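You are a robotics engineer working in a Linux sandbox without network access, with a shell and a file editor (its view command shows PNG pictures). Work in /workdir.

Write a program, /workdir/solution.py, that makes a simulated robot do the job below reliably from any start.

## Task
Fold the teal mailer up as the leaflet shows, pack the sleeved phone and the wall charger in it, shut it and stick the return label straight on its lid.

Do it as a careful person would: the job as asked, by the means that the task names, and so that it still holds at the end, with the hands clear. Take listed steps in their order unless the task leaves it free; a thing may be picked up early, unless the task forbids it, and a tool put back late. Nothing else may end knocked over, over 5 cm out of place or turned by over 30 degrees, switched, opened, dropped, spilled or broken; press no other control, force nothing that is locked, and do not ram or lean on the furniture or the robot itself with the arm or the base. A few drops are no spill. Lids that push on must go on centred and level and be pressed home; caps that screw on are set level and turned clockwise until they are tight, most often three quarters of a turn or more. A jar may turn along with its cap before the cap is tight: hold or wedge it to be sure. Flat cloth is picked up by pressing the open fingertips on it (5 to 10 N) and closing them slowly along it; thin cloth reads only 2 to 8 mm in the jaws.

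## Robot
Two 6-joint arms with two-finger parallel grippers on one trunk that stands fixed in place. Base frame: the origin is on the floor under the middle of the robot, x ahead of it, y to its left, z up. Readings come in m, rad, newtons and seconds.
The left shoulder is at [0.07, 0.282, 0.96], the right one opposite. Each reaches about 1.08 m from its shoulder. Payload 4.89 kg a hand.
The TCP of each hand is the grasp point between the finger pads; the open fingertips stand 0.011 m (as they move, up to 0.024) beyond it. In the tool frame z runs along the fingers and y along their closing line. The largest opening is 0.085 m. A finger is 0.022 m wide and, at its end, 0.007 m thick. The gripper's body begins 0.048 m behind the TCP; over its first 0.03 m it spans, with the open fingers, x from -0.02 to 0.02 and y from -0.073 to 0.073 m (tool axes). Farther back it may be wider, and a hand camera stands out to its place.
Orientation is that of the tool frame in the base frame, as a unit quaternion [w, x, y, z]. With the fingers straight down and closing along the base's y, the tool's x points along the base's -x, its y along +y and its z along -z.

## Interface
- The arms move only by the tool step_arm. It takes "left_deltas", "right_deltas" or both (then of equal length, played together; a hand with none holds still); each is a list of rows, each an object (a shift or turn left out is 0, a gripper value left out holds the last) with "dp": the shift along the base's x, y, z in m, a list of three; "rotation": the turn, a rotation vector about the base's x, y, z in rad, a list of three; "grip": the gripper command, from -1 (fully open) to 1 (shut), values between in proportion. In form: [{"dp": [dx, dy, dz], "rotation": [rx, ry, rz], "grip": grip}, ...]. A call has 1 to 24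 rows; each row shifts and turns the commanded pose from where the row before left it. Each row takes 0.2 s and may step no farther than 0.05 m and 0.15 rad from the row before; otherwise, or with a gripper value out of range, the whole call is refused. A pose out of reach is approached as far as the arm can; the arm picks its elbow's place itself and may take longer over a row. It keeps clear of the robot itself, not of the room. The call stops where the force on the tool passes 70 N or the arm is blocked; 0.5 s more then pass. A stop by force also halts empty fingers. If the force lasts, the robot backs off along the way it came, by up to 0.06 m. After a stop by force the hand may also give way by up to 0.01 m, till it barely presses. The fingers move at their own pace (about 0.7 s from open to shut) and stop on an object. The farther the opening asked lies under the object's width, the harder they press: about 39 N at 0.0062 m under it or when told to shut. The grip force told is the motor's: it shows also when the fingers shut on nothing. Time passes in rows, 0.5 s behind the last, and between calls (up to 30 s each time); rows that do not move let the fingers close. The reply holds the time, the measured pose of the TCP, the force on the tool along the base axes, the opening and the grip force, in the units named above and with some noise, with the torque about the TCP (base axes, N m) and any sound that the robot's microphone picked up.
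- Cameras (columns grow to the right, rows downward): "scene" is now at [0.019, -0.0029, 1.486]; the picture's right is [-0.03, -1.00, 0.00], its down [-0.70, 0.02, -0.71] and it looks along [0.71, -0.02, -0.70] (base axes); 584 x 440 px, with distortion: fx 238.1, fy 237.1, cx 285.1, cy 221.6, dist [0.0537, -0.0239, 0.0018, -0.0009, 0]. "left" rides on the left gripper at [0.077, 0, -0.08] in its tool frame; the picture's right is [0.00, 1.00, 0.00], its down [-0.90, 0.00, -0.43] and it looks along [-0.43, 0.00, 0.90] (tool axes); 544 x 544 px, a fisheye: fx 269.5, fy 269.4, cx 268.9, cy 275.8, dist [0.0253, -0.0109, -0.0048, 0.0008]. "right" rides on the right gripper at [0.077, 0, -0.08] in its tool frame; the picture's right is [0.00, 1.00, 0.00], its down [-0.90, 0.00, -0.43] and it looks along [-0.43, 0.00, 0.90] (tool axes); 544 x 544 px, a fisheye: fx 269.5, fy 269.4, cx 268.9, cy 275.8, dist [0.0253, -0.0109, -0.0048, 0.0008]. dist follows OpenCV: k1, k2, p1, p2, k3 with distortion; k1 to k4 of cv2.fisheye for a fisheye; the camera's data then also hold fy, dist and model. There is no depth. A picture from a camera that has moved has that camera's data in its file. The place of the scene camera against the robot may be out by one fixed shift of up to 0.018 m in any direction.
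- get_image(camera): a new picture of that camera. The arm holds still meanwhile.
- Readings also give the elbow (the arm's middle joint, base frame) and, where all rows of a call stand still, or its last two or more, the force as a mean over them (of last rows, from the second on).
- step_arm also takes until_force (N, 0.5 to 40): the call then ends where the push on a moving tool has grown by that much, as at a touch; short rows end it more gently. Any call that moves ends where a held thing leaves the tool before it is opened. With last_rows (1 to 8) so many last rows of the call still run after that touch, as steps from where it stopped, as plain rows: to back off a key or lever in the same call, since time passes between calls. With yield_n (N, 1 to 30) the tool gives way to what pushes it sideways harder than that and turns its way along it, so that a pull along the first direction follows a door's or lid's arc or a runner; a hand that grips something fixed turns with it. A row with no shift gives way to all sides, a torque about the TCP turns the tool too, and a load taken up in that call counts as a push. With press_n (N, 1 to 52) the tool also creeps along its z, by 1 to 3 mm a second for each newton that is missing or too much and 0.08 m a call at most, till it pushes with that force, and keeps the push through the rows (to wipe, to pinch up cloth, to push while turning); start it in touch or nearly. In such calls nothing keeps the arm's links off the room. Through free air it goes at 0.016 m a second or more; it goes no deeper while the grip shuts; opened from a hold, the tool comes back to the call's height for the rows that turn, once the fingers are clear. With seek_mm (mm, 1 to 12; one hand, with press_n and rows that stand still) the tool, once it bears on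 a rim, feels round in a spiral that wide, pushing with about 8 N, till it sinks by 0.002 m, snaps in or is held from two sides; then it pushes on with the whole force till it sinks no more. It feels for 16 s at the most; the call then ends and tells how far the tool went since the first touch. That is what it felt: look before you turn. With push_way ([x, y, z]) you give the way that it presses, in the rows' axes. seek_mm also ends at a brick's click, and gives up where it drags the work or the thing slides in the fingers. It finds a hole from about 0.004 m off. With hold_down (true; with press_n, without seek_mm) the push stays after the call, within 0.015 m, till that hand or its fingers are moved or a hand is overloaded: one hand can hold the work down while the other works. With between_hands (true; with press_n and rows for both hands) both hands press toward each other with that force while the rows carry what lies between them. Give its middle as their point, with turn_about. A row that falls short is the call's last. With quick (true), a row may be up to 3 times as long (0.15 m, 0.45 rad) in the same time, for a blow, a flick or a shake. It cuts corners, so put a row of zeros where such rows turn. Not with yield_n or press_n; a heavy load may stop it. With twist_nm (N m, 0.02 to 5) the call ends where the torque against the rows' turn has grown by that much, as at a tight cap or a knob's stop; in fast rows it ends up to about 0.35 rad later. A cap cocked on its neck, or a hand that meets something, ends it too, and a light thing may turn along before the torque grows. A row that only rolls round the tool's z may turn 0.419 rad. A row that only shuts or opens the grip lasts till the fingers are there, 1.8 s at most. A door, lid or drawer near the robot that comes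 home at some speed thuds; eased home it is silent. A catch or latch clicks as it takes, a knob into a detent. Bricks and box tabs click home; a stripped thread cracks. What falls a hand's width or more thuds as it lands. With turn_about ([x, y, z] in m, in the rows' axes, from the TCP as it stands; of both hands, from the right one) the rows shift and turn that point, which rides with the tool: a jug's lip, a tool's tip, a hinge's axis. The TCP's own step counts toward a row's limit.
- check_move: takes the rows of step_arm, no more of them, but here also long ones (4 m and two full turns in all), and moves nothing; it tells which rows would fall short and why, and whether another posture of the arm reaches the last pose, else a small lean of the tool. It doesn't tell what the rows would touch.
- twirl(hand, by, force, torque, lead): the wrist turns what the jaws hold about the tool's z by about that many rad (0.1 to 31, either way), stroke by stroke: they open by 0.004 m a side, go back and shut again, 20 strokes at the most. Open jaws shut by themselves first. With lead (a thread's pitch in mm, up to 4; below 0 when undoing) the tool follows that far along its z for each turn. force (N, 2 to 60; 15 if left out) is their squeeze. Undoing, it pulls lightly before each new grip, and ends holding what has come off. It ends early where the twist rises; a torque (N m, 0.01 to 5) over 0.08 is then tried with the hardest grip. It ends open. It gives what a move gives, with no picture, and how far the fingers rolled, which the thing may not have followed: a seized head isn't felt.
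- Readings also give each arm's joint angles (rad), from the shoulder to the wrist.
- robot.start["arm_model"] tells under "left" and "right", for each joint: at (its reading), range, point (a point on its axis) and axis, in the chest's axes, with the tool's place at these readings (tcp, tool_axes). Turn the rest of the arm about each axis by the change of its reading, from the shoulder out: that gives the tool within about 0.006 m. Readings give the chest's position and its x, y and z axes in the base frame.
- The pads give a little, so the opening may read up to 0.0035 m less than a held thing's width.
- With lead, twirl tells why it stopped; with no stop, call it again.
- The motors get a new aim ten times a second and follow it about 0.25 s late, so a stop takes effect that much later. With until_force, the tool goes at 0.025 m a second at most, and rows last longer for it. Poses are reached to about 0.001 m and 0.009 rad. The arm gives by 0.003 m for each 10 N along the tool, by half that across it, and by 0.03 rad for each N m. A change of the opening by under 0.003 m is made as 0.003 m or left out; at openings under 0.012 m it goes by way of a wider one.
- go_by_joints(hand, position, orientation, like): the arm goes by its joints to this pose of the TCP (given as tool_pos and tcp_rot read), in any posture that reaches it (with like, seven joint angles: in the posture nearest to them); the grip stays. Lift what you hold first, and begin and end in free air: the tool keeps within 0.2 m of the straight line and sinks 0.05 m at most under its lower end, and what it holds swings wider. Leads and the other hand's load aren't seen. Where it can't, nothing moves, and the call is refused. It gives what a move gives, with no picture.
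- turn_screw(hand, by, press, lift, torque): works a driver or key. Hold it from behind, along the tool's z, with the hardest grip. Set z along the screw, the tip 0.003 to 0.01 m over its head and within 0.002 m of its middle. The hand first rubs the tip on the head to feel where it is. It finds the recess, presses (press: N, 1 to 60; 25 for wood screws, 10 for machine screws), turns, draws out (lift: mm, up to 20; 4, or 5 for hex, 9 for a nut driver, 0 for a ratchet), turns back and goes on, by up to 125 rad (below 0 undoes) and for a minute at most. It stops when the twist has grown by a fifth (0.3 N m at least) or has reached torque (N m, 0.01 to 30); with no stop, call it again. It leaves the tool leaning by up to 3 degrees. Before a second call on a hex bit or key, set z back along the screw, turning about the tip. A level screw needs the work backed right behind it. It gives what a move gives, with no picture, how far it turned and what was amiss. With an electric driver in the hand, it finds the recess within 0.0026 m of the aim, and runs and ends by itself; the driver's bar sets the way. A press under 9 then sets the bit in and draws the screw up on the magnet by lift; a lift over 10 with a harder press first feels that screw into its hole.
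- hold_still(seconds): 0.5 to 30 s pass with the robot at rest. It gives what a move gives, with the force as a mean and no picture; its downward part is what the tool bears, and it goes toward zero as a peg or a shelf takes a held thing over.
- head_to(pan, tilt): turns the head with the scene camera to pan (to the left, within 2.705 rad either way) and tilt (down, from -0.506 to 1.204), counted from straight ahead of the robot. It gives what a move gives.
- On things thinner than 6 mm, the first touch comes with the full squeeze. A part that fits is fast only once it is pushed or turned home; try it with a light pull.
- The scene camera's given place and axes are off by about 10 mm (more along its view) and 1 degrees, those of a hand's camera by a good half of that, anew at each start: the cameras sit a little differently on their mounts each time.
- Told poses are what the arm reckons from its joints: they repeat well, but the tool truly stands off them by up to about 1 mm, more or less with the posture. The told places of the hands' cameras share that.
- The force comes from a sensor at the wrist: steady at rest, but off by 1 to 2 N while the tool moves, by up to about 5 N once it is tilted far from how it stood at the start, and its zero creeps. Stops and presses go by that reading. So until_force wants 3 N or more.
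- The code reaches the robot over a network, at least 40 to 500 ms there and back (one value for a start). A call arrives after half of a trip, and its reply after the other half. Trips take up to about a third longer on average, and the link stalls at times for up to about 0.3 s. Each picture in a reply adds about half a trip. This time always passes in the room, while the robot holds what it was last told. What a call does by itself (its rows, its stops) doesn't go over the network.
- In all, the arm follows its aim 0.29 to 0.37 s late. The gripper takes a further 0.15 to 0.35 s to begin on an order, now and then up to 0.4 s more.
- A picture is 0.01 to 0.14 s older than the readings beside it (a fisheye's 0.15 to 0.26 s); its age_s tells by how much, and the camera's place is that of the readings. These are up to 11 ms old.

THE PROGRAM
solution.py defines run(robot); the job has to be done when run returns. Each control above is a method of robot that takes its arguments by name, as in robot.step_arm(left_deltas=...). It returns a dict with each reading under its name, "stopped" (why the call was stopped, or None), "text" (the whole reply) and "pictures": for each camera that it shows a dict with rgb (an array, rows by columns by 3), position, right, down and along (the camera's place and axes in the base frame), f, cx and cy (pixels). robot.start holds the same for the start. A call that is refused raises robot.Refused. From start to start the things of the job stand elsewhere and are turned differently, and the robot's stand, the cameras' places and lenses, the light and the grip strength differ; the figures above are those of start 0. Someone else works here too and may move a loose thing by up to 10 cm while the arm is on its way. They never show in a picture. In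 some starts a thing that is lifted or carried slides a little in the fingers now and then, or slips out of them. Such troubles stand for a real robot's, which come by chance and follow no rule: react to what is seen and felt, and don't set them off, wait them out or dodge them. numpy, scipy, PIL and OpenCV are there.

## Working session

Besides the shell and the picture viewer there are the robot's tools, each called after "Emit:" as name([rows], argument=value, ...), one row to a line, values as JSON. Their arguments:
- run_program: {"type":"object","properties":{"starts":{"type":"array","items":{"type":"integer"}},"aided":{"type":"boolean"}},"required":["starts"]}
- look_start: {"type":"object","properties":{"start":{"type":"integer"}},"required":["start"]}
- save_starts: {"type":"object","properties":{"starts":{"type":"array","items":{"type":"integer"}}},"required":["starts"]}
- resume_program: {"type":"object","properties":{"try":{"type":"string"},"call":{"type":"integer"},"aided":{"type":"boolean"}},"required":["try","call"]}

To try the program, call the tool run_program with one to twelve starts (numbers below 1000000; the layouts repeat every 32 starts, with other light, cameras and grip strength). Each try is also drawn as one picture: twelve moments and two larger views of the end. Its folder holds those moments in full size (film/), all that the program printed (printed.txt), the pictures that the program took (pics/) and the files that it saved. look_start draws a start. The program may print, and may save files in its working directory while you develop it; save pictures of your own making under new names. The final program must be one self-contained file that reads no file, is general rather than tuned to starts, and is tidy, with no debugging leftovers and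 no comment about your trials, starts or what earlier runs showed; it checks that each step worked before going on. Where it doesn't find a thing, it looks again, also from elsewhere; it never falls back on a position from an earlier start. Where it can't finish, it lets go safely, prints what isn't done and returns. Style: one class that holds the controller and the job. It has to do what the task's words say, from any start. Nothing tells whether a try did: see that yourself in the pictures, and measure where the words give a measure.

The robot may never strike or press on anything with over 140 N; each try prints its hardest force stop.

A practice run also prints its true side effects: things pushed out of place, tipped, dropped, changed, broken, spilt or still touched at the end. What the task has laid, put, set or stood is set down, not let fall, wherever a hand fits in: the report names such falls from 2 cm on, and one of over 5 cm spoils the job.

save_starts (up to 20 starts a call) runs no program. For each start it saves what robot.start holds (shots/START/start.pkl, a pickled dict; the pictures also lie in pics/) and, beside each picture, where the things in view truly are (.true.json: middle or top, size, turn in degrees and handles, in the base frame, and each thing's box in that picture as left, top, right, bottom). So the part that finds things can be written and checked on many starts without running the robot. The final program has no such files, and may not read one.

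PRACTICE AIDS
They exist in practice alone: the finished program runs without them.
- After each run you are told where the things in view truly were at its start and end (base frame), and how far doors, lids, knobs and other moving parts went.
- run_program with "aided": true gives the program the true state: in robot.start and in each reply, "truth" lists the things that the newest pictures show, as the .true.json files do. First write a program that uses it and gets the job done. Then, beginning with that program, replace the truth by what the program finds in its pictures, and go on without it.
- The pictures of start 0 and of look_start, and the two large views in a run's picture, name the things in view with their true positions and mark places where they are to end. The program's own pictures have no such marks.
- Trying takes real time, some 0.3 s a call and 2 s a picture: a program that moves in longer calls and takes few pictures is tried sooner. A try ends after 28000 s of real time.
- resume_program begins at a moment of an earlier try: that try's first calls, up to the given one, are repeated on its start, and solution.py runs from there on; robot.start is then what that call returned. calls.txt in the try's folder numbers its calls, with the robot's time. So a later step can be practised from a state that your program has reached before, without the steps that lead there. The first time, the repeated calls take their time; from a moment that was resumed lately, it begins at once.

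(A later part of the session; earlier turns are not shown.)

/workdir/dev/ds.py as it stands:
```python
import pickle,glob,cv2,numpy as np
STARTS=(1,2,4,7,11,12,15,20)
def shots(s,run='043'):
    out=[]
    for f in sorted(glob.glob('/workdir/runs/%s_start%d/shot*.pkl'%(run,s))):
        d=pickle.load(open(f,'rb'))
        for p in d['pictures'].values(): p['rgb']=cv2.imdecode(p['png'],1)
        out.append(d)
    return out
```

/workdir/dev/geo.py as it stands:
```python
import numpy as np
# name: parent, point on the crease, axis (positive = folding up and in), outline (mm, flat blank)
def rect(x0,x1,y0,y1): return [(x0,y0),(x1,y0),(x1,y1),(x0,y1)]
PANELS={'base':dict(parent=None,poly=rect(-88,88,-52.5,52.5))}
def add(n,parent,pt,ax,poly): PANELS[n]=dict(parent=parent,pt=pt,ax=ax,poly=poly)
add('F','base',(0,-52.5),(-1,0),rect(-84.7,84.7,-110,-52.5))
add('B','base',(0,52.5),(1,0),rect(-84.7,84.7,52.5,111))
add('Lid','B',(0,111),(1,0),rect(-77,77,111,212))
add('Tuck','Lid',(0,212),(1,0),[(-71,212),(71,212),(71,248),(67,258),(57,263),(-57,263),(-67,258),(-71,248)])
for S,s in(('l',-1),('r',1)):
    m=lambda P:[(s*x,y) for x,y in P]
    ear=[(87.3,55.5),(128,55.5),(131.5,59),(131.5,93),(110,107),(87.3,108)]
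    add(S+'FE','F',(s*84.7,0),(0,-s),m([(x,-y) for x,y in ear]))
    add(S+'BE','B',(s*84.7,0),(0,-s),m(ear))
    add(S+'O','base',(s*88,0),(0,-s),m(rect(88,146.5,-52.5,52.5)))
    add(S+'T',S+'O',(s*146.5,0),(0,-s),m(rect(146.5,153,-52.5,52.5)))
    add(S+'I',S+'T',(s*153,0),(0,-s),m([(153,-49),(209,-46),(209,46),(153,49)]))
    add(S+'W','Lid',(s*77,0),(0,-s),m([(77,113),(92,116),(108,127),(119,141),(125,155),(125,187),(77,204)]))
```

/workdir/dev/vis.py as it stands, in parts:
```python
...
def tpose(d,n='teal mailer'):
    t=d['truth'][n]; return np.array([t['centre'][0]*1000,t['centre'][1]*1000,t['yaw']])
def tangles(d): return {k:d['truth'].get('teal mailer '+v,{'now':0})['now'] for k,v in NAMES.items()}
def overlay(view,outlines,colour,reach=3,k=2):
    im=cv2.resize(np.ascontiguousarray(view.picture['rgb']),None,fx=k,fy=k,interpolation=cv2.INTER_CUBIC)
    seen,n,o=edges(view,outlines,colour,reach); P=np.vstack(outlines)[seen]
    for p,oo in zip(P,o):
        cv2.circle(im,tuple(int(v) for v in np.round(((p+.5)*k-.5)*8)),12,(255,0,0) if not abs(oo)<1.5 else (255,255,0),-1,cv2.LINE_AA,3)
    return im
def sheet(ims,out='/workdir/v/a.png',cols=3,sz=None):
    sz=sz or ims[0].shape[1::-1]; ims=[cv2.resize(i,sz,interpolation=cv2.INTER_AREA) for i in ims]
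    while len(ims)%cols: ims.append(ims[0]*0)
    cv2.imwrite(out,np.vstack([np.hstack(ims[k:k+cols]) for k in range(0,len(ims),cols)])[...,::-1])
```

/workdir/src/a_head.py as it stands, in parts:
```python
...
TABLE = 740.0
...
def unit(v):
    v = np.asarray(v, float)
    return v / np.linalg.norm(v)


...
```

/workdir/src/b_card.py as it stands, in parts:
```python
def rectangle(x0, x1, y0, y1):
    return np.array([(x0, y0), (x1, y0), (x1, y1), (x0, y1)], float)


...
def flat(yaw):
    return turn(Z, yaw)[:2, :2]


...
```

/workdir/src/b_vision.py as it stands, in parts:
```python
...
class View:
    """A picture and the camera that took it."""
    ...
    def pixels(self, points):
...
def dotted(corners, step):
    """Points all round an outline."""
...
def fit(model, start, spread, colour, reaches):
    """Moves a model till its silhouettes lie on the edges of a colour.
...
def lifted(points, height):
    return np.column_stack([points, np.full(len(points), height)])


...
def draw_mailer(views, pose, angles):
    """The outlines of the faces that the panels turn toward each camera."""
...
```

```bash
cd /workdir && for s in 52 47 34 43 59; do echo == $s; awk '/--- lower the lid/{f=1} /--- lay the label|^576/{f=0} f' runs/044_start$s/log.txt | cut -c1-200 | head -24; done
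```

```text
== 52
516.9 #226 --- lower the lid: B=89 Lid=-3 Tuck=65 box(1 1 y0 t0) phone(-14 4 11 y1 t0) charg(-25 10 31 y96 t0) l(-114 -58 266)F(-0 4 -1)w0 r(96 -43 267)F(-1 -1 3)w0
      saw mailer q0.57 [lr] err [-0.9 -0.7] -0.4 lid 2(-3) shot34
530.0 #232 behind: lFE=90 lBE=90 box(1 2 y-1 t0) l(-92 4 58)F(-1 -5 22)w0 r(49 93 137)F(-2 -1 2)w0
534.5 #233 lid down: rT=95 rBE=90 rW=66 Lid=26 box(-4 -33 y-23 t0) phone(-16 -23 11 y-20 t0) charg(-25 -13 31 y75 t0) l(-92 5 57)F(0 0 19)w0 r(50 -12 101)F(1 2 8)w0
      saw mailer q0.02 [r] err [-8.9 30.1] 23.3 lid 33(4) shot35
      saw mailer q0.36 [r] err [-1.7  6.1] -6.3 lid 31(4)
      saw mailer q0.43 [r] err [-2.1  7.8] -8.1 lid 34(4)
While trying to lower the lid: the mailer is not where or as it should be
546.3 #238 resync left [ 1.7 -1.4 11.3]: lFE=89 B=91 Lid=4 box(-4 -33 y-23 t0) l(-108 3 229)F(-0 1 -0)w0 r(105 -45 266)F(-1 -1 2)w0
546.3 #238 --- lower the lid:  box(-4 -33 y-23 t0) l(-108 3 229)F(-0 1 -0)w0 r(105 -45 266)F(-1 -1 2)w0
      saw mailer q0.08 [lr] err [-8.3 26.7] 23.6 lid 24(4) shot36
      saw mailer q0.65 [lr] err [ 1.2 -1.7] 0.1 lid 9(4)
560.5 #244 behind: rI=85 box(-2 3 y-1 t0) l(-93 6 59)F(1 -4 23)w0 r(49 83 142)F(-0 -2 1)w0
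564.7 #245 lid down: rW=63 Lid=26 box(-6 -30 y-22 t0) phone(-16 -18 11 y-18 t0) charg(-26 -8 31 y78 t0) l(-93 7 58)F(1 0 20)w0 r(50 -12 104)F(1 5 12)w0
      saw mailer q0.07 [r] err [-5.6 26.9] 23.5 lid 27(3) shot37
      saw mailer q0.41 [r] err [-0.1  7.8] -7.1 lid 33(3)
      saw mailer q0.41 [r] err [-0.8  6.5] -5.9 lid 31(3)
While trying to lower the lid: the mailer is not where or as it should be
601.1 #261 --- lower the lid: lFE=90 Lid=4 box(8 8 y1 t0) l(-108 2 128)F(-1 0 -0)w0 r(111 62 266)F(1 -0 2)w0
606.1 #262 behind:  box(8 8 y1 t0) l(-109 2 128)F(-1 1 -0)w0 r(49 69 145)F(1 -1 2)w0
610.1 #263 lid down: rT=94 Lid=8 Tuck=64 box(-5 -46 y-30 t0) phone(-12 -31 11 y-25 t0) charg(-20 -19 31 y71 t0) l(-108 2 128)F(-1 1 -0)w0 r(49 -12 98)F(0 -0 2)w0
      saw mailer q0.04 [r] err [-19.1  42.6] 29.8 lid 40(4) shot40
      saw mailer q0.45 [r] err [-0.  -1.9] 0.4 lid 38(4)
      saw mailer q0.51 [r] err [-0.1 -1.8] 0.1 lid 36(4)
== 47
533.9 #253 --- lower the lid:  box(1 1 y0 t0) l(-113 -59 267)F(3 -1 1)w0 r(97 -44 266)F(-1 1 0)w0
      saw mailer q0.79 [lr] err [-0.3 -0.7] -0.1 lid -7(-3) shot38
545.6 #259 behind: lBE=90 lFE=90 box(0 1 y0 t0) l(-92 5 58)F(0 -5 20)w0 r(48 105 130)F(0 1 -0)w0
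550.0 #260 lid down: Lid=64 box(0 1 y0 t0) l(-92 5 58)F(1 -4 20)w0 r(48 -13 99)F(-0 2 2)w0
      saw mailer q0.81 [r] err [-1.7  1. ] 0.3 lid 36(34) shot39
557.4 #264 --- shut the lid: Lid=34 B=91 box(1 -0 y-0 t0) l(-92 5 58)F(0 -4 20)w0 r(106 -47 267)F(-1 1 -0)w0
563.2 #265 astride: Tuck=55 Lid=49 box(1 -0 y-0 t0) l(-92 5 58)F(1 -4 19)w0 r(-0 -26 116)F(0 -1 1)w52
566.3 #266 entered: lBE=89 Tuck=112 Lid=68 lFE=89 box(1 2 y-0 t0) phone(-12 9 11 y-166 t0) l(-91 5 58)F(1 -2 19)w0 r(-1 -29 77)F(-2 -3 3)w35
571.8 #267 shut: lW=97 lBE=90 Tuck=91 lI=86 Lid=88 lFE=90 box(1 2 y-0 t0) phone(-12 9 19 y-168 t12) charg(-20 8 38 y92 t12) l(-91 5 58)F(1 -1 18)w0 r(-0 -48 54)F(0 -0 12)w58
      saw mailer q0.80 [lr] err [-0.9 -1. ] 0.3 lid 97(84) shot40
== 34
502.0 #239 --- lower the lid:  box(-0 1 y0 t0) l(-108 -49 267)F(-1 2 -0)w0 r(103 -43 267)F(1 3 -1)w0
      saw mailer q0.62 [lr] err [ 0.2 -0.8] -0.2 lid -12(-16) shot36
512.5 #245 behind: lFE=90 lBE=90 box(-0 1 y0 t0) l(-92 5 58)F(-1 -4 21)w0 r(47 111 125)F(2 3 -2)w0
517.0 #246 lid down: Lid=64 lW=97 box(-0 1 y0 t0) l(-91 5 58)F(-1 -3 21)w0 r(48 -13 99)F(1 3 -1)w0
      saw mailer q0.72 [r] err [ 1.1 -0.6] -0.1 lid 38(34) shot37
523.2 #250 --- shut the lid: B=91 Lid=34 box(-1 1 y0 t0) l(-92 6 58)F(-1 -3 21)w0 r(104 -46 267)F(1 3 -1)w0
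527.6 #251 astride: Lid=43 Tuck=70 box(-1 1 y0 t0) l(-92 6 58)F(-1 -3 21)w0 r(-0 -27 117)F(0 1 0)w52
530.8 #252 entered: rW=97 Lid=66 Tuck=117 box(-1 1 y0 t0) l(-92 6 58)F(-1 -2 21)w0 r(-1 -29 78)F(1 0 5)w34
536.2 #253 shut: rFE=90 Lid=92 Tuck=88 box(-1 1 y0 t0) l(-92 6 58)F(-2 -2 21)w0 r(-0 -50 50)F(1 -1 8)w56
      saw mailer q0.88 [lr] err [ 0.3 -0.7] -0.3 lid 96(91) shot38
== 43
509.1 #232 --- lower the lid:  box(-2 1 y-0 t0) l(-106 -46 267)F(1 -1 0)w0 r(104 -44 267)F(-1 -2 0)w0
      saw mailer q0.93 [lr] err [ 2.  -1.1] 0.3 lid -21(-21) shot35
519.9 #238 behind: lBE=90 lFE=90 box(-2 1 y-0 t0) l(-92 5 60)F(-0 -3 25)w0 r(49 120 116)F(-1 -1 1)w0
524.5 #239 lid down: Lid=63 Tuck=43 box(-1 0 y-1 t0) l(-92 6 60)F(-0 -2 24)w0 r(48 -14 99)F(-1 -1 3)w0
      saw mailer q0.91 [r] err [-0.6 -0.5] 0.8 lid 35(34) shot36
530.9 #243 --- shut the lid: B=91 Lid=34 box(-0 0 y-1 t0) l(-91 6 60)F(-0 -2 24)w0 r(106 -45 267)F(-2 -2 0)w0
535.5 #244 astride: Lid=49 Tuck=55 box(-0 0 y-1 t0) l(-91 6 60)F(-0 -2 24)w0 r(-0 -27 117)F(-0 0 2)w52
538.5 #245 entered: Lid=71 Tuck=113 box(-0 0 y-1 t0) l(-92 6 60)F(-0 -2 24)w0 r(-1 -30 78)F(-4 -5 2)w34
544.0 #246 shut: F=89 rW=98 Lid=79 Tuck=99 box(-0 0 y-1 t0) l(-92 6 60)F(-0 -1 23)w0 r(-0 -45 64)F(-1 5 27)w61
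      saw mailer q0.88 [lr] err [ 1.3 -1.6] 0.7 lid 98(78) shot37
== 59
468.1 #226 --- lower the lid:  box(-0 0 y0 t0) l(-106 -45 266)F(4 4 -1)w0 r(105 -46 266)F(-2 0 2)w0
      saw mailer q0.90 [lr] err [-0.2 -0.9] -0.3 lid -25(-25) shot34
478.1 #232 behind:  box(0 1 y0 t0) l(-92 5 58)F(-2 -5 22)w0 r(47 123 111)F(1 2 3)w0
482.7 #233 lid down: Lid=63 box(0 1 y0 t0) l(-92 5 58)F(-1 -4 22)w0 r(48 -14 98)F(-1 1 4)w0
      saw mailer q0.86 [r] err [ 0.  -0.8] -0.6 lid 35(33) shot35
489.8 #237 --- shut the lid: B=91 Lid=33 box(0 1 y0 t0) l(-92 5 58)F(-1 -4 22)w0 r(105 -45 266)F(-1 0 2)w0
494.4 #238 astride: Lid=48 Tuck=56 box(0 1 y0 t0) l(-92 5 58)F(-1 -3 22)w0 r(-1 -26 117)F(1 0 1)w52
497.4 #239 entered: Lid=67 Tuck=115 box(0 2 y0 t0) l(-92 5 58)F(-1 -3 22)w0 r(-1 -29 79)F(-3 -3 2)w35
502.8 #240 shut: F=89 Lid=92 Tuck=88 box(0 2 y0 t0) l(-92 5 58)F(-1 -3 21)w0 r(-1 -49 50)F(-1 -1 6)w56
      saw mailer q0.91 [lr] err [-0.  -1.4] -0.4 lid 98(92) shot36
```

```bash
cd /workdir && for s in 34 43 59; do echo == $s; grep -E "saw (phone|charger|label|held)" runs/044_start$s/log.txt | cut -c1-70 | tr -s ' ' | tr '\n' ';'; echo; done; cat dev/vis.py | cut -c1-220
```

```text
== 34
 saw phone q0.98 [l] err [ 2.9 -0.5] -0.3 shot2; saw label q1.00 [l] err [ 0. -1.] -0.2; saw charger q1.00 [l] err [-1.8 -1.1] -0.2; saw phone q0.98 [l] err [ 3. -0.4] -0.4 shot26; saw label q1.00 [l] err [ 0.1 -1.2] -0.2; saw charger q1.00 [l] err [-2. -1.2] -2.0; saw phone q0.96 [l] err [ 3.2 -0. ] -0.4 shot27; saw phone q0.81 [l] err [ 3.9 -1. ] -0.9 shot28; saw phone q0.63 [lr] err [0.3 1.6] 1.2; saw label q1.00 [l] err [-0.1 -1. ] -0.0 shot31; saw charger q1.00 [l] err [-2.1 -1.1] 0.0; saw charger q1.00 [l] err [-2.1 -1. ] -0.1 shot32; saw charger q0.95 [l] err [-3.1 -1.2] 0.4 shot33; saw charger q0.94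 [lr] err [-1.1 0.9] -1.1; saw label q1.00 [l] err [ 0. -1.2] -0.2 shot39; saw label q0.99 [l] err [-0.9 -2.3] -0.4 shot40; saw held label q0.99 [r] [-0.3 0.4 -0.1]; saw label q0.67 [lr] err [ 2.1 -1.9] 2.6;
== 43
 saw phone q0.97 [l] err [0.7 0. ] 1.0 shot2; saw label q1.00 [l] err [ 0.7 -1.5] 0.1; saw charger q1.00 [l] err [-0.6 -3.3] -0.1; saw phone q0.95 [l] err [ 1. -0.] 1.1 shot26; saw label q1.00 [l] err [ 0.6 -1.8] -0.1; saw charger q1.00 [l] err [-0.7 -3.6] 0.1; saw phone q0.60 [l] err [ 4.8 -0.4] -1.1 shot27; saw phone q0.57 [lr] err [-2. 2.4] -0.3; saw label q1.00 [l] err [ 0.9 -1.6] 0.1 shot30; saw charger q1.00 [l] err [-0.3 -3.3] -0.2; saw charger q1.00 [l] err [-0.6 -1.7] 0.7 shot31; saw charger q0.97 [l] err [-1.8 -1.9] -0.5 shot32; saw charger q0.69 [lr] err [-1.3 -1.9] 1.1; saw label q1.00 [l] err [ 0.5 -1.8] -0.1 shot38; saw label q1.00 [l] err [-1.5 -3. ] -0.3 shot39; saw held label q0.93 [r] [0.9 1.4 0.4]; saw label q0.74 [lr] err [ 3.4 -2.2] 2.2;
== 59
 saw phone q0.98 [l] err [ 0.4 -0.9] -0.0 shot2; saw label q1.00 [l] err [ 1. -0.5] -0.0; saw charger q1.00 [l] err [ 0.9 -2.9] -1.0; saw phone q0.96 [l] err [ 0. -1.2] 0.1 shot25; saw label q1.00 [l] err [ 1. -0.9] -0.0; saw charger q1.00 [l] err [ 0.9 -3.1] 1.0; saw phone q0.72 [l] err [ 1.4 -1.7] -0.9 shot26; saw phone q0.71 [lr] err [ 0.6 -2.5] -0.7; saw label q1.00 [l] err [ 1.3 -0.8] 0.0 shot29; saw charger q1.00 [l] err [ 1.2 -3.1] 0.8; saw charger q1.00 [l] err [ 0.9 -2.9] 0.4 shot30; saw charger q1.00 [l] err [-1.2 -1.1] -0.6 shot31; saw charger q0.68 [lr] err [-1.9 -1.8] -0.8; saw label q1.00 [l] err [ 1.2 -0.9] 0.0 shot37; saw label q0.99 [l] err [ 0.4 -1.9] 0.0 shot38; saw held label q0.86 [r] [1. 1.5 0. ]; saw label q0.68 [lr] err [ 2.8 -1.8] 1.8;
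import glob,sys,time
sys.path.insert(0,'/workdir/dev')
exec(''.join(open(f).read() for f in sorted(glob.glob('/workdir/src/*.py')) if 'z_dev' not in f))
from ds import shots,STARTS
np.set_printoptions(precision=1,suppress=True,linewidth=220)
NAMES={'front':'front wall','back':'back wall','lid':'lid','flap':'tuck flap'}
for h_ in HANDS:
    for a_,b_ in(('front ear','front ear'),('back ear','back ear'),('outer','outer wall'),('top','wall top'),('inner','inner wall'),('wing','lid wing')): NAMES[h_+' '+a_]=h_+' '+b_
def tpose(d,n='teal mailer'):
    t=d['truth'][n]; return np.array([t['centre'][0]*1000,t['centre'][1]*1000,t['yaw']])
def tangles(d): return {k:d['truth'].get('teal mailer '+v,{'now':0})['now'] for k,v in NAMES.items()}
def overlay(view,outlines,colour,reach=3,k=2):
    im=cv2.resize(np.ascontiguousarray(view.picture['rgb']),None,fx=k,fy=k,interpolation=cv2.INTER_CUBIC)
    seen,n,o=edges(view,outlines,colour,reach); P=np.vstack(outlines)[seen]
    for p,oo in zip(P,o):
        cv2.circle(im,tuple(int(v) for v in np.round(((p+.5)*k-.5)*8)),12,(255,0,0) if not abs(oo)<1.5 else (255,255,0),-1,cv2.LINE_AA,3)
    return im
def sheet(ims,out='/workdir/v/a.png',cols=3,sz=None):
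    sz=sz or ims[0].shape[1::-1]; ims=[cv2.resize(i,sz,interpolation=cv2.INTER_AREA) for i in ims]
    while len(ims)%cols: ims.append(ims[0]*0)
    cv2.imwrite(out,np.vstack([np.hstack(ims[k:k+cols]) for k in range(0,len(ims),cols)])[...,::-1])
```

```bash
cd /workdir && for s in 34 43 59 47; do echo == $s; awk '/--- lay the label/{f=1} f' runs/044_start$s/log.txt | grep -v saw | cut -c1-200 | head -24; done
```

```text
== 34
542.7 #258 --- lay the label on the lid: rFE=89 Lid=91 lFE=89 box(-0 1 y0 t0) l(-105 -45 266)F(-2 1 0)w0 r(106 -45 267)F(1 3 -1)w0
555.0 #265 at label: rBE=90 box(-0 1 y0 t0) l(-257 115 55)F(-1 1 1)w32 r(106 -45 267)F(1 3 -1)w0
558.1 #267 pinched:  box(-0 1 y0 t0) label(-255 148 60 y-3 t0) l(-256 116 62)F(-3 5 5)w0 r(106 -45 267)F(1 3 -1)w0
561.3 #268 peeled:  box(-0 1 y0 t0) label(-256 149 103 y-3 t37) l(-257 124 122)F(-2 2 2)w0 r(106 -45 267)F(1 3 -0)w0
568.7 #272 laid:  box(1 -0 y0 t0) label(20 2 66 y0 t4) l(20 -30 68)F(-2 1 2)w0 r(40 19 263)F(2 1 -2)w0
572.3 #274 pinned: Lid=92 box(1 -0 y0 t0) l(20 -30 68)F(-1 2 0)w0 r(20 28 63)F(1 -3 14)w0
577.5 #276 out:  box(1 -0 y0 t0) label(21 1 60 y0 t1) l(20 -90 109)F(-2 2 0)w14 r(20 28 63)F(1 -3 14)w0
580.1 #277 --- press the label on straight:  box(1 -0 y0 t0) l(-105 -45 266)F(-1 1 -1)w0 r(20 28 84)F(1 0 -1)w0
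585.5 #279 dab: rFE=90 box(1 -0 y0 t0) l(-105 -45 266)F(-2 1 -0)w0 r(20 29 60)F(0 -3 12)w30
589.5 #281 dab: rFE=89 box(1 -0 y0 t0) l(-105 -45 266)F(-2 2 -1)w0 r(20 -0 59)F(0 -5 14)w30
593.5 #283 dab: rFE=90 box(1 -0 y0 t0) l(-105 -45 266)F(-2 2 -0)w0 r(20 -28 58)F(1 -4 15)w30
The mailer is folded, packed, shut and labelled.
== 43
550.6 #251 --- lay the label on the lid: lFE=89 rW=97 Lid=78 rFE=90 box(-1 2 y-1 t0) l(-106 -44 266)F(1 -0 0)w0 r(105 -44 266)F(-3 -1 0)w0
562.7 #258 at label: rBE=90 box(-1 2 y-1 t0) l(-242 131 55)F(-1 -3 0)w32 r(105 -44 266)F(-3 -1 0)w0
566.1 #260 pinched:  box(-1 2 y-1 t0) label(-260 160 59 y30 t0) l(-243 131 62)F(-2 1 5)w1 r(105 -44 266)F(-3 -1 0)w0
569.3 #261 peeled:  box(-1 2 y-1 t0) label(-260 162 102 y30 t36) l(-247 138 123)F(-1 -3 -0)w0 r(105 -44 266)F(-3 -1 0)w0
577.0 #265 laid: rW=98 Lid=79 box(-0 2 y-1 t1) label(20 3 76 y0 t12) l(20 -29 85)F(-3 1 30)w0 r(40 19 264)F(-0 -1 0)w0
580.8 #267 pinned: rW=99 Tuck=98 box(-0 2 y-1 t0) charg(-4 16 31 y90 t0) l(21 -28 85)F(-2 4 29)w0 r(20 28 68)F(-2 -4 23)w0
   >> stopped in row 6 (left hand): the held thing left the tool; the commanded pose is now the measured one
588.6 #270 out: B=90 rW=102 Lid=80 Tuck=97 box(-1 -3 y-1 t0) phone(3 -3 11 y-177 t0) charg(-6 12 31 y90 t0) label(21 0 70 y0 t9) l(20 -90 111)F(-0 -2 1)w14 r(20 29 67)F(-1 -3 24)w0
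591.3 #271 --- press the label on straight: rW=97 rFE=89 box(-0 -2 y-1 t0) l(-106 -45 266)F(1 -1 1)w0 r(20 29 84)F(0 -1 1)w0
596.8 #273 dab: B=89 Lid=92 Tuck=88 rBE=89 box(-0 -2 y-1 t0) label(21 -1 60 y0 t1) l(-106 -45 267)F(1 -1 1)w0 r(20 29 61)F(1 -4 14)w30
600.7 #275 dab: B=91 rBE=90 rFE=90 box(-0 -1 y-1 t0) l(-106 -45 267)F(1 -1 1)w0 r(20 -1 59)F(1 -6 16)w31
604.9 #277 dab:  box(-0 -1 y-1 t0) l(-106 -45 267)F(1 -1 1)w0 r(20 -28 58)F(1 -5 12)w30
The mailer is folded, packed, shut and labelled.
== 59
509.2 #245 --- lay the label on the lid:  box(0 1 y0 t0) l(-105 -45 266)F(3 4 -1)w0 r(105 -46 266)F(-2 1 2)w0
520.2 #252 at label:  box(0 1 y0 t0) l(-256 145 55)F(7 1 1)w32 r(105 -46 266)F(-1 1 2)w0
523.3 #254 pinched:  box(0 1 y0 t0) label(-273 173 59 y29 t0) l(-255 143 61)F(7 -3 6)w1 r(105 -46 267)F(-2 2 1)w0
526.5 #255 peeled:  box(0 1 y0 t0) label(-275 176 102 y29 t37) l(-260 152 122)F(7 1 0)w0 r(105 -46 266)F(-1 1 2)w0
534.1 #259 laid:  box(-0 -0 y0 t0) label(20 4 66 y0 t5) l(20 -30 69)F(6 3 1)w0 r(38 19 263)F(1 0 2)w0
538.6 #261 pinned:  box(1 -0 y0 t0) l(21 -30 69)F(8 3 -1)w0 r(21 28 62)F(1 -3 11)w0
543.7 #263 out: rFE=90 box(1 -0 y0 t0) label(20 2 60 y0 t3) l(20 -90 109)F(7 3 0)w14 r(21 28 62)F(1 -2 12)w0
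546.3 #264 --- press the label on straight:  box(1 -0 y0 t0) l(-105 -45 266)F(3 4 -1)w0 r(19 28 85)F(1 -0 0)w0
551.8 #266 dab: rFE=89 box(1 -0 y0 t0) l(-105 -45 266)F(4 4 -1)w0 r(20 28 60)F(1 -2 10)w30
555.6 #268 dab: rFE=90 box(1 -0 y0 t0) l(-105 -45 266)F(3 4 -1)w0 r(20 0 59)F(0 0 12)w30
559.5 #270 dab:  box(1 -0 y0 t0) l(-105 -45 266)F(3 4 -1)w0 r(20 -28 58)F(2 -4 12)w30
The mailer is folded, packed, shut and labelled.
== 47
578.5 #272 --- lay the label on the lid: lW=99 Tuck=95 Lid=84 lFE=89 box(1 1 y-0 t0) phone(-10 8 11 y-168 t0) charg(-14 8 31 y92 t0) l(-105 -45 266)F(3 -1 1)w0 r(104 -46 266)F(-1 1 -0)w0
590.9 #279 at label: rBE=90 box(1 1 y-0 t0) l(-232 46 54)F(1 -3 -1)w32 r(105 -46 266)F(-1 1 0)w0
594.1 #281 pinched:  box(1 1 y-0 t0) label(-231 79 59 y-2 t0) l(-232 47 62)F(2 2 3)w0 r(105 -46 266)F(-1 1 0)w0
597.4 #282 peeled:  box(1 1 y-0 t0) label(-232 80 103 y-2 t37) l(-232 55 122)F(1 -3 -1)w0 r(105 -46 266)F(-0 1 -0)w0
605.5 #286 laid: lW=97 Tuck=93 Lid=87 box(1 1 y-0 t0) phone(-11 8 16 y-168 t7) charg(-16 7 35 y92 t7) label(20 2 69 y-0 t2) l(22 -30 72)F(1 -3 4)w0 r(40 19 264)F(0 0 -0)w0
609.3 #288 pinned: lW=96 Tuck=91 Lid=89 box(1 1 y1 t0) phone(-12 8 19 y-169 t11) charg(-19 7 38 y92 t11) l(22 -30 70)F(2 -2 2)w0 r(19 28 64)F(1 -4 14)w0
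614.7 #290 out: Tuck=90 B=90 box(1 1 y1 t0) label(20 1 62 y-0 t1) l(21 -90 110)F(1 -3 -1)w14 r(19 28 64)F(1 -2 13)w0
617.7 #291 --- press the label on straight: lW=97 Tuck=95 Lid=84 box(1 1 y1 t0) phone(-9 8 11 y-169 t0) charg(-14 7 31 y91 t0) label(20 2 67 y-0 t5) l(-105 -45 267)F(3 -1 1)w0 r(19 28 85)F(0 0 -0)w0
623.3 #293 dab: lW=95 Tuck=90 Lid=89 box(1 1 y1 t0) phone(-11 8 19 y-169 t11) charg(-27 5 36 y91 t11) label(20 2 62 y-0 t0) l(-105 -45 267)F(3 -1 2)w0 r(19 28 61)F(1 -3 12)w30
627.2 #295 dab: lW=92 Lid=90 box(1 1 y1 t0) charg(-33 5 35 y91 t12) l(-105 -45 267)F(3 -1 1)w0 r(19 0 61)F(1 -3 14)w31
631.4 #297 dab: lW=93 Tuck=88 Lid=92 B=91 box(1 1 y1 t0) phone(-9 8 11 y-169 t0) charg(-27 5 31 y90 t0) label(20 1 59 y-0 t3) l(-105 -45 267)F(3 -1 1)w0 r(19 -29 58)F(1 -4 11)w30
The mailer is folded, packed, shut and labelled.
```

```bash
cd /workdir && cat > dev/sv.py <<'E'
from vis import *
import pickle
def load(run,n):
    d=pickle.load(open(glob.glob('/workdir/runs/%s/shot%02d.pkl'%(run,n))[0],'rb'))
    d['V']=[View(p['camera'],dict(p,rgb=cv2.imdecode(p['png'],1)),d['state']['mounts'][p['camera']]) for p in d['views']]
    return d
def allshots(pat):
    for f in sorted(glob.glob('/workdir/runs/%s/shot*.pkl'%pat)):
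        run=f.split('/')[-2]; n=int(f[-6:-4]); yield run,n
def crop(im,P,m=30,k=2):
    P=np.asarray(P)*k; a=np.maximum(P.min(0)-m,0).astype(int); b=(P.max(0)+m).astype(int); s=(b-a).max(); 
    out=np.zeros((s,s,3),np.uint8); c=im[a[1]:a[1]+s,a[0]:a[0]+s]; out[:c.shape[0],:c.shape[1]]=c; return out
E
cat > /tmp/a.py <<'E'
import sys; sys.path.insert(0,'/workdir/dev')
from sv import *
ims=[]
for run,n in (('044_start43',27),('044_start34',28),('044_start59',26),('044_start47',31),('044_start52',26),('044_start34',27)):
    d=load(run,n); v=d['V'][0]; t=tpose(d,'sleeved phone'); t[:2]+=flat(t[2])@[-11,0]
    print(d['truth']['sleeved phone'] if n==27 else '')
    o=dotted(rectangle(-52,52,-29.5,29.5),4.)@flat(t[2]).T+t[:2]
    O=[v.pixels(lifted(o,TABLE+z)) for z in (15.5,2)]
    ims.append(crop(overlay(v,O,pink),np.vstack(O),70))
sheet(ims,sz=(440,440))
E
python3 /tmp/a.py
```

```text
{'name': 'sleeved phone', 'centre': [0.742, 0.06, 0.748], 'size': [0.126, 0.059, 0.017], 'yaw': -107.0, 'tilt': 0, 'foot_top_z': [0.74, 0.757]}




{'name': 'sleeved phone', 'centre': [0.798, 0.081, 0.748], 'size': [0.126, 0.059, 0.017], 'yaw': -174.0, 'tilt': 0, 'foot_top_z': [0.74, 0.757]}
```

View /workdir/v/a.png

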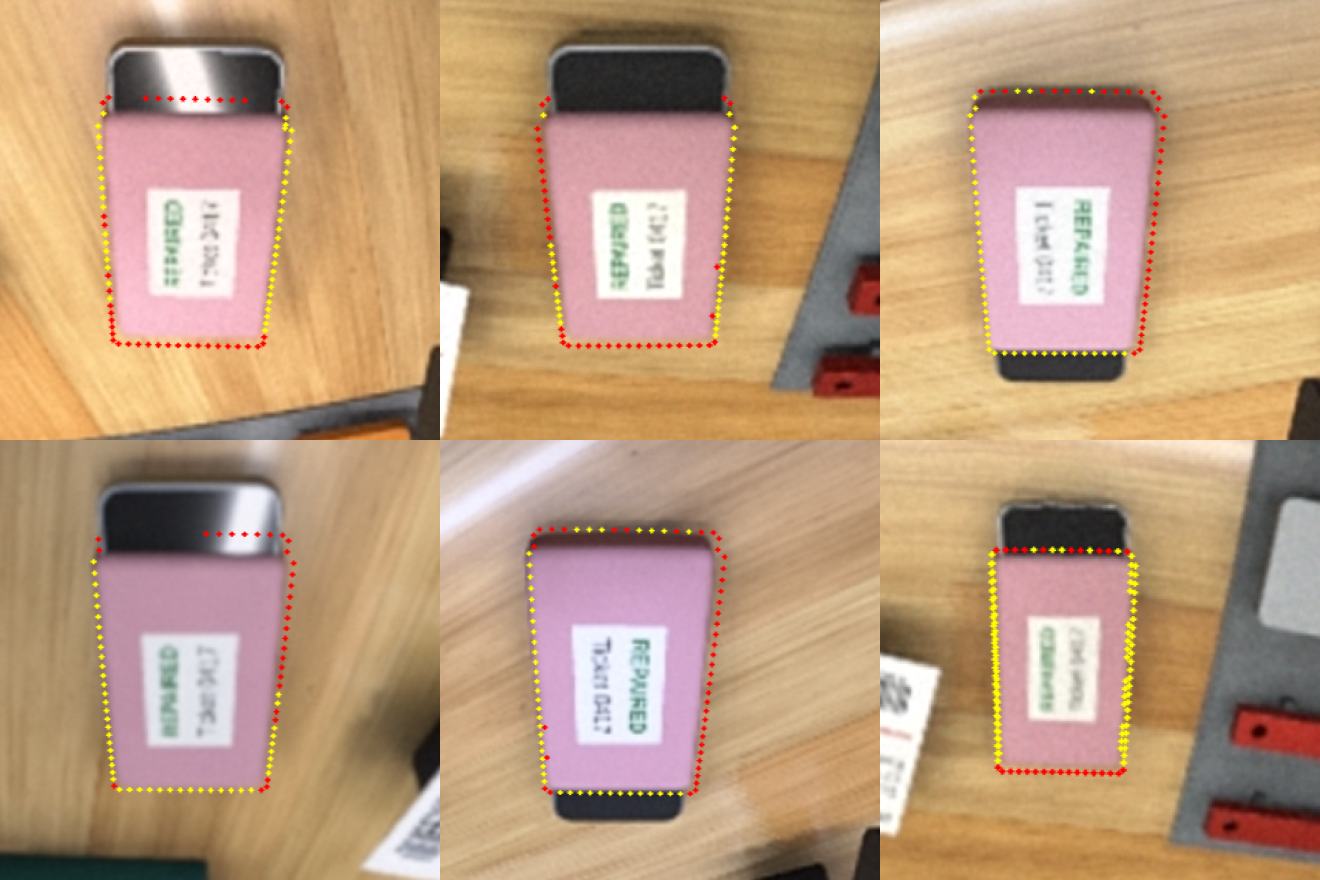

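```bash
cd /workdir && cat > /tmp/a.py <<'E'
import sys; sys.path.insert(0,'/workdir/dev')
from sv import *
def fit2(views,pose,floor,L,top,inset,W=59):
    o=dotted(rectangle(-L/2,L/2,-W/2,W/2),4.)
    def model(values):
        return [(v,[v.pixels(lifted((o*sc)@flat(values[2]).T+values[:2],floor+z)) for sc,z in (([1,1],top),([(L-2*inset)/L,1],3))[:1+(inset<50)]]) for v in views]
    return fit(model,pose,[10,10,15],pink,(10,7,4,2))
opts=[(104,15.5,0),(104,16.5,99),(104,16.5,15),(103,16.5,15),(102,16.5,99,58)]
rows=[]
for run,n in allshots('044*'):
    d=pickle.load(open('/workdir/runs/%s/shot%02d.pkl'%(run,n),'rb'))
    if d['tag']!='phone': continue
    d=load(run,n); t=tpose(d,'sleeved phone'); t[:2]+=flat(t[2])@[-11,0]
    s=''
    for o in opts:
        p,q=fit2(d['V'],t+[2,2,2],TABLE,*o); e=(p-t)[:2]@flat(t[2]); s+=' | %4.1f %4.1f %4.1f q%.2f'%(*e,p[2]-t[2],q)
    print(run[-2:],n,'%3.0f'%((d['V'][0].position[:2]-t[:2])@flat(t[2]))[0],s)
E
python3 /tmp/a.py
```

```text
34 2 278  | -5.3 -0.5 -0.2 q0.86 |  3.7 -0.4 -0.3 q1.00 |  3.6 -0.5 -0.3 q1.00 |  3.7 -0.5 -0.3 q1.00 |  3.9 -0.4 -0.2 q1.00
34 26 278  | -4.7 -0.4 -0.3 q0.86 |  4.0 -0.4 -0.3 q0.99 |  4.0 -0.4 -0.4 q0.98 |  4.1 -0.4 -0.4 q1.00 |  4.5 -0.4 -0.3 q1.00
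34 27 158  | -1.9 -0.1 -0.2 q0.87 |  2.6  0.1 -0.2 q0.94 |  2.6 -0.1 -0.3 q0.95 |  2.9 -0.1 -0.3 q0.98 |  3.0  0.1 -0.3 q1.00
34 28 174  |  3.8 -1.0 -0.2 q0.85 |  4.2 -0.7  0.3 q0.85 |  4.2 -0.9  0.0 q0.89 |  4.4 -1.0 -0.7 q0.87 |  4.6 -0.6 -0.4 q0.98
43 2 -13  |  0.9  0.0  0.9 q0.93 |  0.5 -0.9  0.7 q0.82 |  0.0  0.0  0.9 q0.83 |  1.1  0.0  0.9 q0.93 |  1.1 -0.9  0.7 q1.00
43 26 -14  |  1.2 -0.0  0.9 q0.94 |  2.3 -1.0  0.8 q0.78 |  2.4  0.0  1.0 q0.75 |  1.4 -0.0  0.9 q0.93 |  1.2 -1.1  0.7 q1.00
43 27 173  | -4.8  0.5  0.4 q0.51 |  3.8  0.9  0.5 q0.63 |  3.8  0.9  0.5 q0.63 |  4.4  0.9  0.4 q0.66 |  4.8 -0.2  0.7 q0.94
47 2  73  | -2.6 -0.2  0.2 q0.84 | -2.0  0.6  0.2 q0.77 | -1.9 -0.2  0.3 q0.81 | -0.9 -0.2  0.3 q0.93 | -0.9  0.7  0.4 q1.00
47 30  73  | -2.9 -0.2  0.2 q0.85 | -2.0  0.6  0.2 q0.84 | -2.2 -0.2  0.2 q0.83 | -1.2 -0.2  0.2 q0.94 | -1.1  0.7  0.4 q1.00
47 31 157  |  0.6  0.6 -0.1 q0.77 |  1.0  0.4 -0.7 q0.79 |  1.0  0.4 -0.7 q0.79 |  1.3  0.5 -0.7 q0.79 |  1.5  0.7  0.3 q0.99
52 2 -69  |  1.4 -1.7  0.8 q0.95 |  0.9 -2.0  1.1 q0.90 |  0.9 -1.7  0.7 q0.94 |  0.2 -1.7  0.8 q0.95 |  0.1 -2.1  0.9 q0.99
52 25 -68  |  1.2 -1.7  0.9 q0.93 |  0.7 -2.0  1.2 q0.90 |  0.7 -1.6  0.7 q0.92 | -0.0 -1.6  0.7 q0.92 | -0.1 -2.1  0.9 q0.99
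52 26 -138  |  0.6 -1.5 -0.3 q0.68 | -4.9 -1.7  2.4 q0.57 | -4.9 -1.7  2.4 q0.57 | -2.0 -1.5  2.4 q0.57 | -1.4 -1.5  0.9 q0.80
59 2 -10  |  0.9 -0.9 -0.2 q0.95 |  1.5 -0.9 -0.3 q0.93 |  1.2 -0.8 -0.6 q0.94 |  1.1 -0.8 -0.5 q0.95 |  1.1 -0.9 -0.1 q1.00
59 25 -10  |  0.3 -1.0 -0.1 q0.95 |  1.0 -1.0 -0.1 q0.90 |  0.4 -1.0 -0.5 q0.94 |  0.7 -1.1 -0.4 q0.94 |  0.7 -1.1 -0.1 q0.99
59 26 -140  |  0.8 -1.6 -1.2 q0.70 | -4.4 -1.4  1.6 q0.65 | -4.4 -1.4  1.6 q0.65 | -5.0 -1.5  1.5 q0.61 | -5.7 -1.4 -0.0 q0.77
```

```bash
cd /workdir && cat > /tmp/a.py <<'E'
import sys; sys.path.insert(0,'/workdir/dev')
from sv import *
TN={'phone':('sleeved phone',-11,(102,58,16.5),pink),'charger':('wall charger',-9,(45,35,21.5),white),'label':('return label',0,(60,85,52),white)}
for run in ('044_start34','044_start43','044_start47','044_start52','044_start59'):
    D=[load(r,n) for r,n in allshots(run) if pickle.load(open('/workdir/runs/%s/shot%02d.pkl'%(r,n),'rb'))['tag'] in('phone','charger','label','survey')]
    print(run,'mounts',D[1]['state']['mounts'])
    for d in D[1:]:
        v=d['V'][0]; s=''
        for k,(n,off,size,col) in TN.items():
            if n not in d['truth'] or d['truth'][n]['centre'][2]>.797 or np.linalg.norm(tpose(d,n)[:2]-tpose(d)[:2])<80: continue
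            t=tpose(d,n); t[:2]+=flat(t[2])@[off,0]
            o=dotted(rectangle(-.5,.5,-.5,.5)*size[:2],4.)
            model=lambda p:[(v,[v.pixels(lifted(o@flat(p[2]).T+p[:2],TABLE+size[2]))])]
            p,q=fit(model,t,[10,10,15],col,(7,4,2))
            c=v.position[:2]-t[:2]; u=unit(c); e=(p-t)[:2]; px=v.pixels(np.array([*t[:2],TABLE+size[2]]))
            if q>.6: s+=' | %s d%3.0f h%3.0f px(%3.0f %3.0f) tow %4.1f side %4.1f'%(k[0],np.linalg.norm(c),v.position[2]-TABLE-size[2],*px,e@u,np.cross([*u,0],[*e,0])[2])
        print(s)
E
python3 /tmp/a.py 2>&1 | uniq | cut -c1-200
```

```text
044_start34 mounts {'left': array([ 0.2,  0.3,  0.1, -0.4, -3.3,  1.1]), 'right': array([-0.1,  0.2, -0.2, -1.7,  0.3, -4.9]), 'scene': array([0., 0., 0., 0., 0., 0.])}
 | p d278 h339 px(318 243) tow  3.9 side -0.5 | c d260 h334 px(198 201) tow  2.1 side -0.2 | l d189 h303 px(259 198) tow  0.9 side  0.1
 | p d278 h337 px(322 244) tow  4.5 side -0.4 | c d260 h332 px(202 202) tow  2.4 side -0.3 | l d189 h302 px(262 199) tow  1.1 side  0.2
 | p d159 h338 px(329 175) tow  3.0 side -0.2 | c d260 h333 px(199 201) tow  2.3 side -0.3 | l d189 h303 px(259 198) tow  0.9 side  0.1
 | p d174 h181 px(268 295) tow  4.6 side -0.6 | c d284 h176 px(100 317) tow  4.3 side -0.6 | l d210 h146 px(168 333) tow  2.2 side -0.0
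 | c d261 h333 px(199 200) tow  2.2 side -0.4 | l d189 h302 px(259 197) tow  0.9 side -0.0
 | c d230 h334 px(196 178) tow  2.2 side -0.2 | l d188 h303 px(260 198) tow  0.7 side -0.2
 | c d115 h184 px(270 251) tow  3.1 side  1.2 | l d 48 h154 px(342 143) tow  1.5 side -0.4
 | l d189 h302 px(259 197) tow  1.1 side  0.1
 | l d188 h120 px(269 255) tow  2.4 side  0.1
044_start43 mounts {'left': array([ 0.2, -0.2, -0.4, -0.1, -2.3, -6.1]), 'right': array([ 0.4, -0.7, -0.2, -0.8, -2.6, -6.8]), 'scene': array([0., 0., 0., 0., 0., 0.])}
 | p d 55 h344 px(289  91) tow  0.6 side  1.3 | c d323 h339 px(249 252) tow  3.1 side  1.2 | l d171 h308 px(277 188) tow  0.7 side  1.5
 | p d 56 h343 px(290  92) tow  0.7 side  1.5 | c d323 h338 px(249 253) tow  3.3 side  1.3 | l d171 h307 px(277 189) tow  0.9 side  1.6
 | p d173 h187 px(269 294) tow  4.8 side -0.3 | c d330 h182 px( 51 300) tow  8.0 side  0.1 | l d231 h151 px(148 334) tow  3.5 side -0.1
 | c d322 h337 px(250 253) tow  2.9 side  1.4 | l d171 h307 px(279 189) tow  0.6 side  1.7
 | c d225 h339 px(205 177) tow  1.5 side  1.0 | l d171 h308 px(278 188) tow  0.8 side  1.8
 | c d117 h191 px(274 248) tow  2.0 side  1.8 | l d 33 h160 px(328 119) tow  2.4 side  0.8
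 | l d172 h309 px(278 190) tow  1.0 side  1.5
 | l d194 h124 px(273 255) tow  3.2 side -0.2
044_start47 mounts {'left': array([-0.3, -0. , -0.3, -0.4, -1.3, 10.7]), 'right': array([ 0.2,  0. , -0.4, -2.8, -2.5,  6.7]), 'scene': array([0., 0., 0., 0., 0., 0.])}
 | p d 91 h333 px(259 103) tow -0.3 side  1.2 | c d209 h328 px(343 207) tow  2.7 side  1.2 | l d200 h298 px(243 197) tow  0.1 side  1.8
 | p d 91 h334 px(258 103) tow -0.5 side  1.2 | c d210 h329 px(342 207) tow  2.5 side  1.3 | l d200 h299 px(242 197) tow -0.1 side  1.8
 | p d157 h177 px(270 285) tow  1.5 side  0.7 | c d170 h172 px(464 202) tow  3.1 side  0.7 | l d226 h141 px(389 340) tow  0.3 side  1.6
 | c d211 h326 px(344 209) tow  2.7 side  1.1 | l d202 h296 px(244 199) tow  0.1 side  1.7
 | c d108 h176 px(274 246) tow  2.0 side  1.9 | l d180 h145 px(103 281) tow -1.2 side  1.5
 | l d200 h298 px(242 198) tow -0.0 side  1.7
 | l d177 h116 px(271 247) tow  2.2 side  1.8
044_start52 mounts {'left': array([-0.4,  0.6,  0.1, -1.5,  3.2,  4. ]), 'right': array([-0.7,  0.5,  0.3,  1.5, -3.5, -7. ]), 'scene': array([0., 0., 0., 0., 0., 0.])}
 | p d 70 h341 px(288 101) tow  0.2 side  2.1 | c d248 h336 px(342 225) tow  2.6 side  0.5 | l d231 h306 px(285 226) tow  1.1 side  0.8
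 | p d 69 h340 px(288 102) tow  0.5 side  2.1 | c d247 h335 px(342 226) tow  2.9 side  0.3 | l d230 h305 px(285 227) tow  1.5 side  0.6
 | p d138 h183 px(271 263) tow  1.5 side  1.5 | c d296 h178 px(407 336) tow  4.1 side -0.2 | l d293 h148 px(345 378) tow  1.9 side  0.8
 | c d248 h335 px(344 228) tow  2.9 side  0.4 | l d232 h304 px(287 229) tow  1.5 side  0.8
 | c d147 h336 px(340 164) tow  2.6 side  1.4 | l d232 h306 px(285 227) tow  1.3 side  0.9
 | c d 76 h202 px(271 250) tow  2.1 side  1.5 | l d178 h172 px(198 360) tow  1.0 side  0.9
044_start59 mounts {'left': array([ 0.2,  0.1, -0. , -0.3,  4.5,  0.2]), 'right': array([-0.1,  0.4,  0.2,  3.4,  1.4,  0.6]), 'scene': array([0., 0., 0., 0., 0., 0.])}
 | p d 10 h344 px(313  62) tow -0.9 side  1.1 | c d333 h339 px(290 265) tow  2.2 side  1.8 | l d194 h309 px(230 185) tow -0.6 side  1.0
 | p d 10 h343 px(313  63) tow -0.5 side  1.2 | c d333 h338 px(291 266) tow  2.5 side  1.9 | l d194 h308 px(230 186) tow -0.4 side  1.3
 | p d140 h187 px(271 266) tow  1.1 side  1.4 | c d462 h182 px(304 414) tow  4.2 side  1.9 | l d321 h151 px(223 395) tow  0.2 side  1.7
 | c d332 h338 px(290 266) tow  2.4 side  2.2 | l d194 h308 px(229 186) tow -0.7 side  1.3
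 | c d293 h340 px(291 248) tow  2.3 side  1.9 | l d194 h310 px(230 185) tow -0.2 side  1.0
 | c d151 h149 px(273 221) tow  1.1 side  1.0 | l d237 h118 px(114 280) tow  0.1 side  0.5
 | l d194 h308 px(231 186) tow -0.5 side  1.3
 | l d186 h123 px(271 245) tow  1.6 side  1.0
```

```bash
cd /workdir && cat > /tmp/a.py <<'E'
import sys; sys.path.insert(0,'/workdir/dev')
from sv import *
ims=[]
for run,n in (('044_start34',23),('044_start52',20),('044_start43',37)):
    d=load(run,n); A=tangles(d); print({k:(round(v),round(d['state']['angles'].get(k,0))) for k,v in A.items() if k.split()[-1] in('lid','flap','wing','back')})
    for v,O in draw_mailer(d['V'],tpose(d),A): ims.append(crop(overlay(v,O,teal),np.vstack(O),30))
sheet(ims[::2]+ims[1::2],sz=(460,460))
E
python3 /tmp/a.py
```

```text
{'back': (89, 89), 'lid': (-17, -7), 'flap': (68, 47), 'left wing': (98, 0), 'right wing': (98, 119)}
{'back': (89, 89), 'lid': (0, -24), 'flap': (41, 50), 'left wing': (0, 0), 'right wing': (71, 0)}
{'back': (91, 89), 'lid': (78, 35), 'flap': (99, 80), 'left wing': (98, 97), 'right wing': (97, 98)}
```

View /workdir/v/a.png

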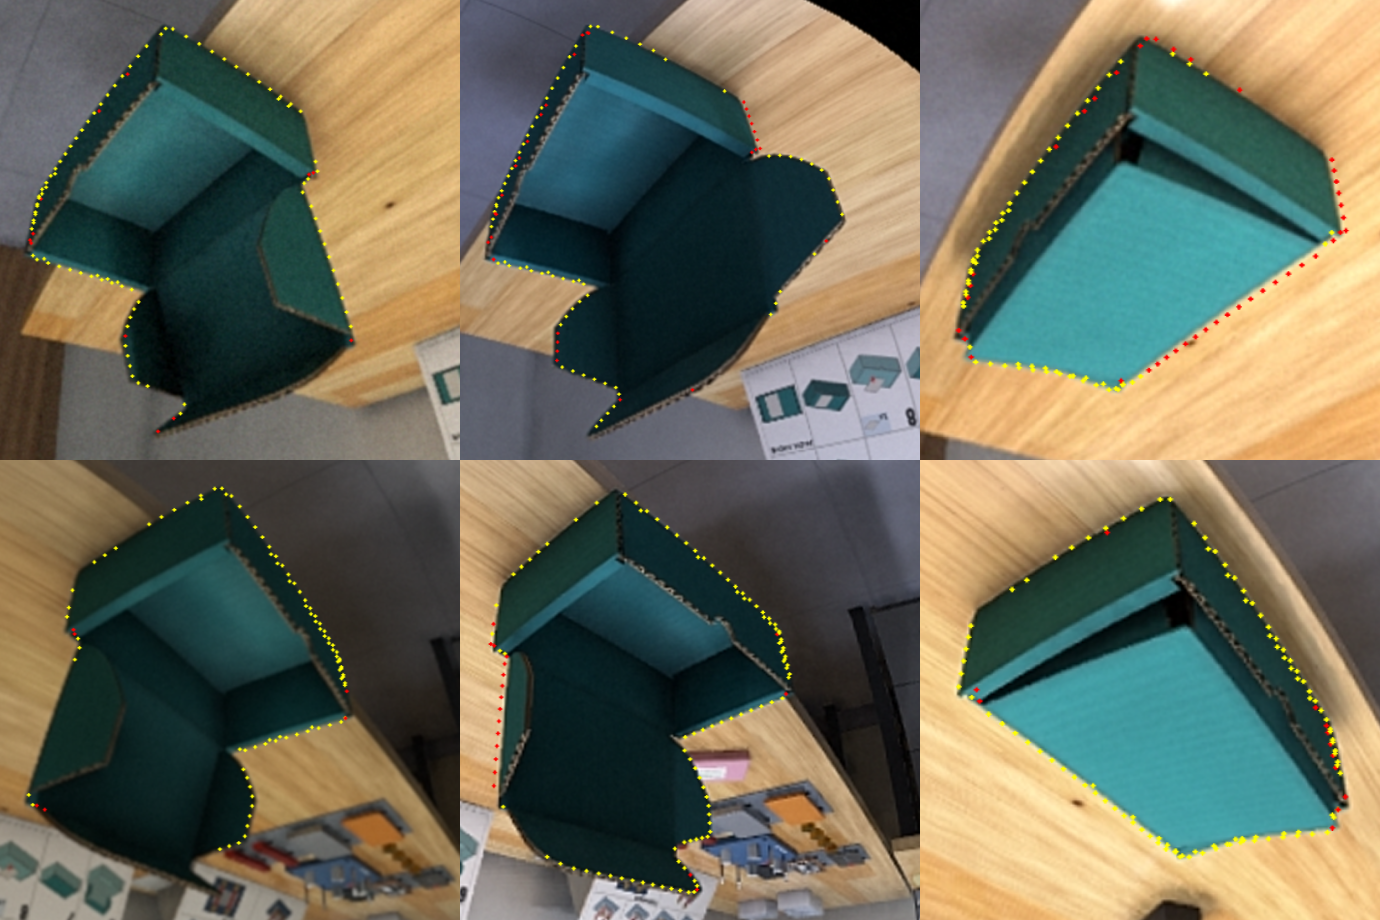

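```bash
cd /workdir && cp -r src v/src_v5 && sed -n 136,202p dev/lsim.py | cut -c1-200 | grep -n -E "def " ; cat dev/flt.py; python3 - <<'E'
import pickle
s=pickle.load(open('/workdir/v/states.pkl','rb')); print(list(s)[-3:], s['fold the tuck flap']['pose'], s['fold the tuck flap']['front'])
E
```

```text
1:    def step_arm(s,left_deltas=None,right_deltas=None,until_force=None,quick=False):
26:    def hold_still(s,seconds): s.tick(int(seconds/.02)+5); return s.reply(None)
27:    def render(s,pos,dirs,group=None,maxd=5):
32:    def get_image(s,camera):
42:    def view(s,az=-60,el=35,dist=.75,size=330,at=None,fov=.36):
49:    def sheet(s,path,frames=None,n=12,cols=4,views=((-35,30),),**kw):
57:    def save(s,path):
59:    def load(s,path):
import sys,re
ok=re.compile(r'\.(pad|fol)-(base|F|B|Lid|Tuck|[lr](FE|BE|O|T|I|W)|phone|charger):')
last=''
for l in open(sys.argv[1]):
    if re.match(r' *[\d.]+ #',l): last=l.split(':')[0].strip(); full=l; continue
    if l.startswith('        '):
        body,_,bad=l.strip().partition('!!')
        c=[x for x in body.split() if not ok.search(x) and int(x.split(':')[1])>=2]
        if c or bad: print(last,'|',' '.join(c),bad)
    elif l.startswith(('Trace','  File','Failed','sol','Key','Val','Ind','Type','Name','Attr')) or '70 N' in l: print(l.rstrip()[:150])
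print('END',full[:60].strip())
['pack the phone', 'pack the charger', 'lower the lid'] [ 642.84696888 -262.95460846  -94.66095633] 633.7616923125681
```

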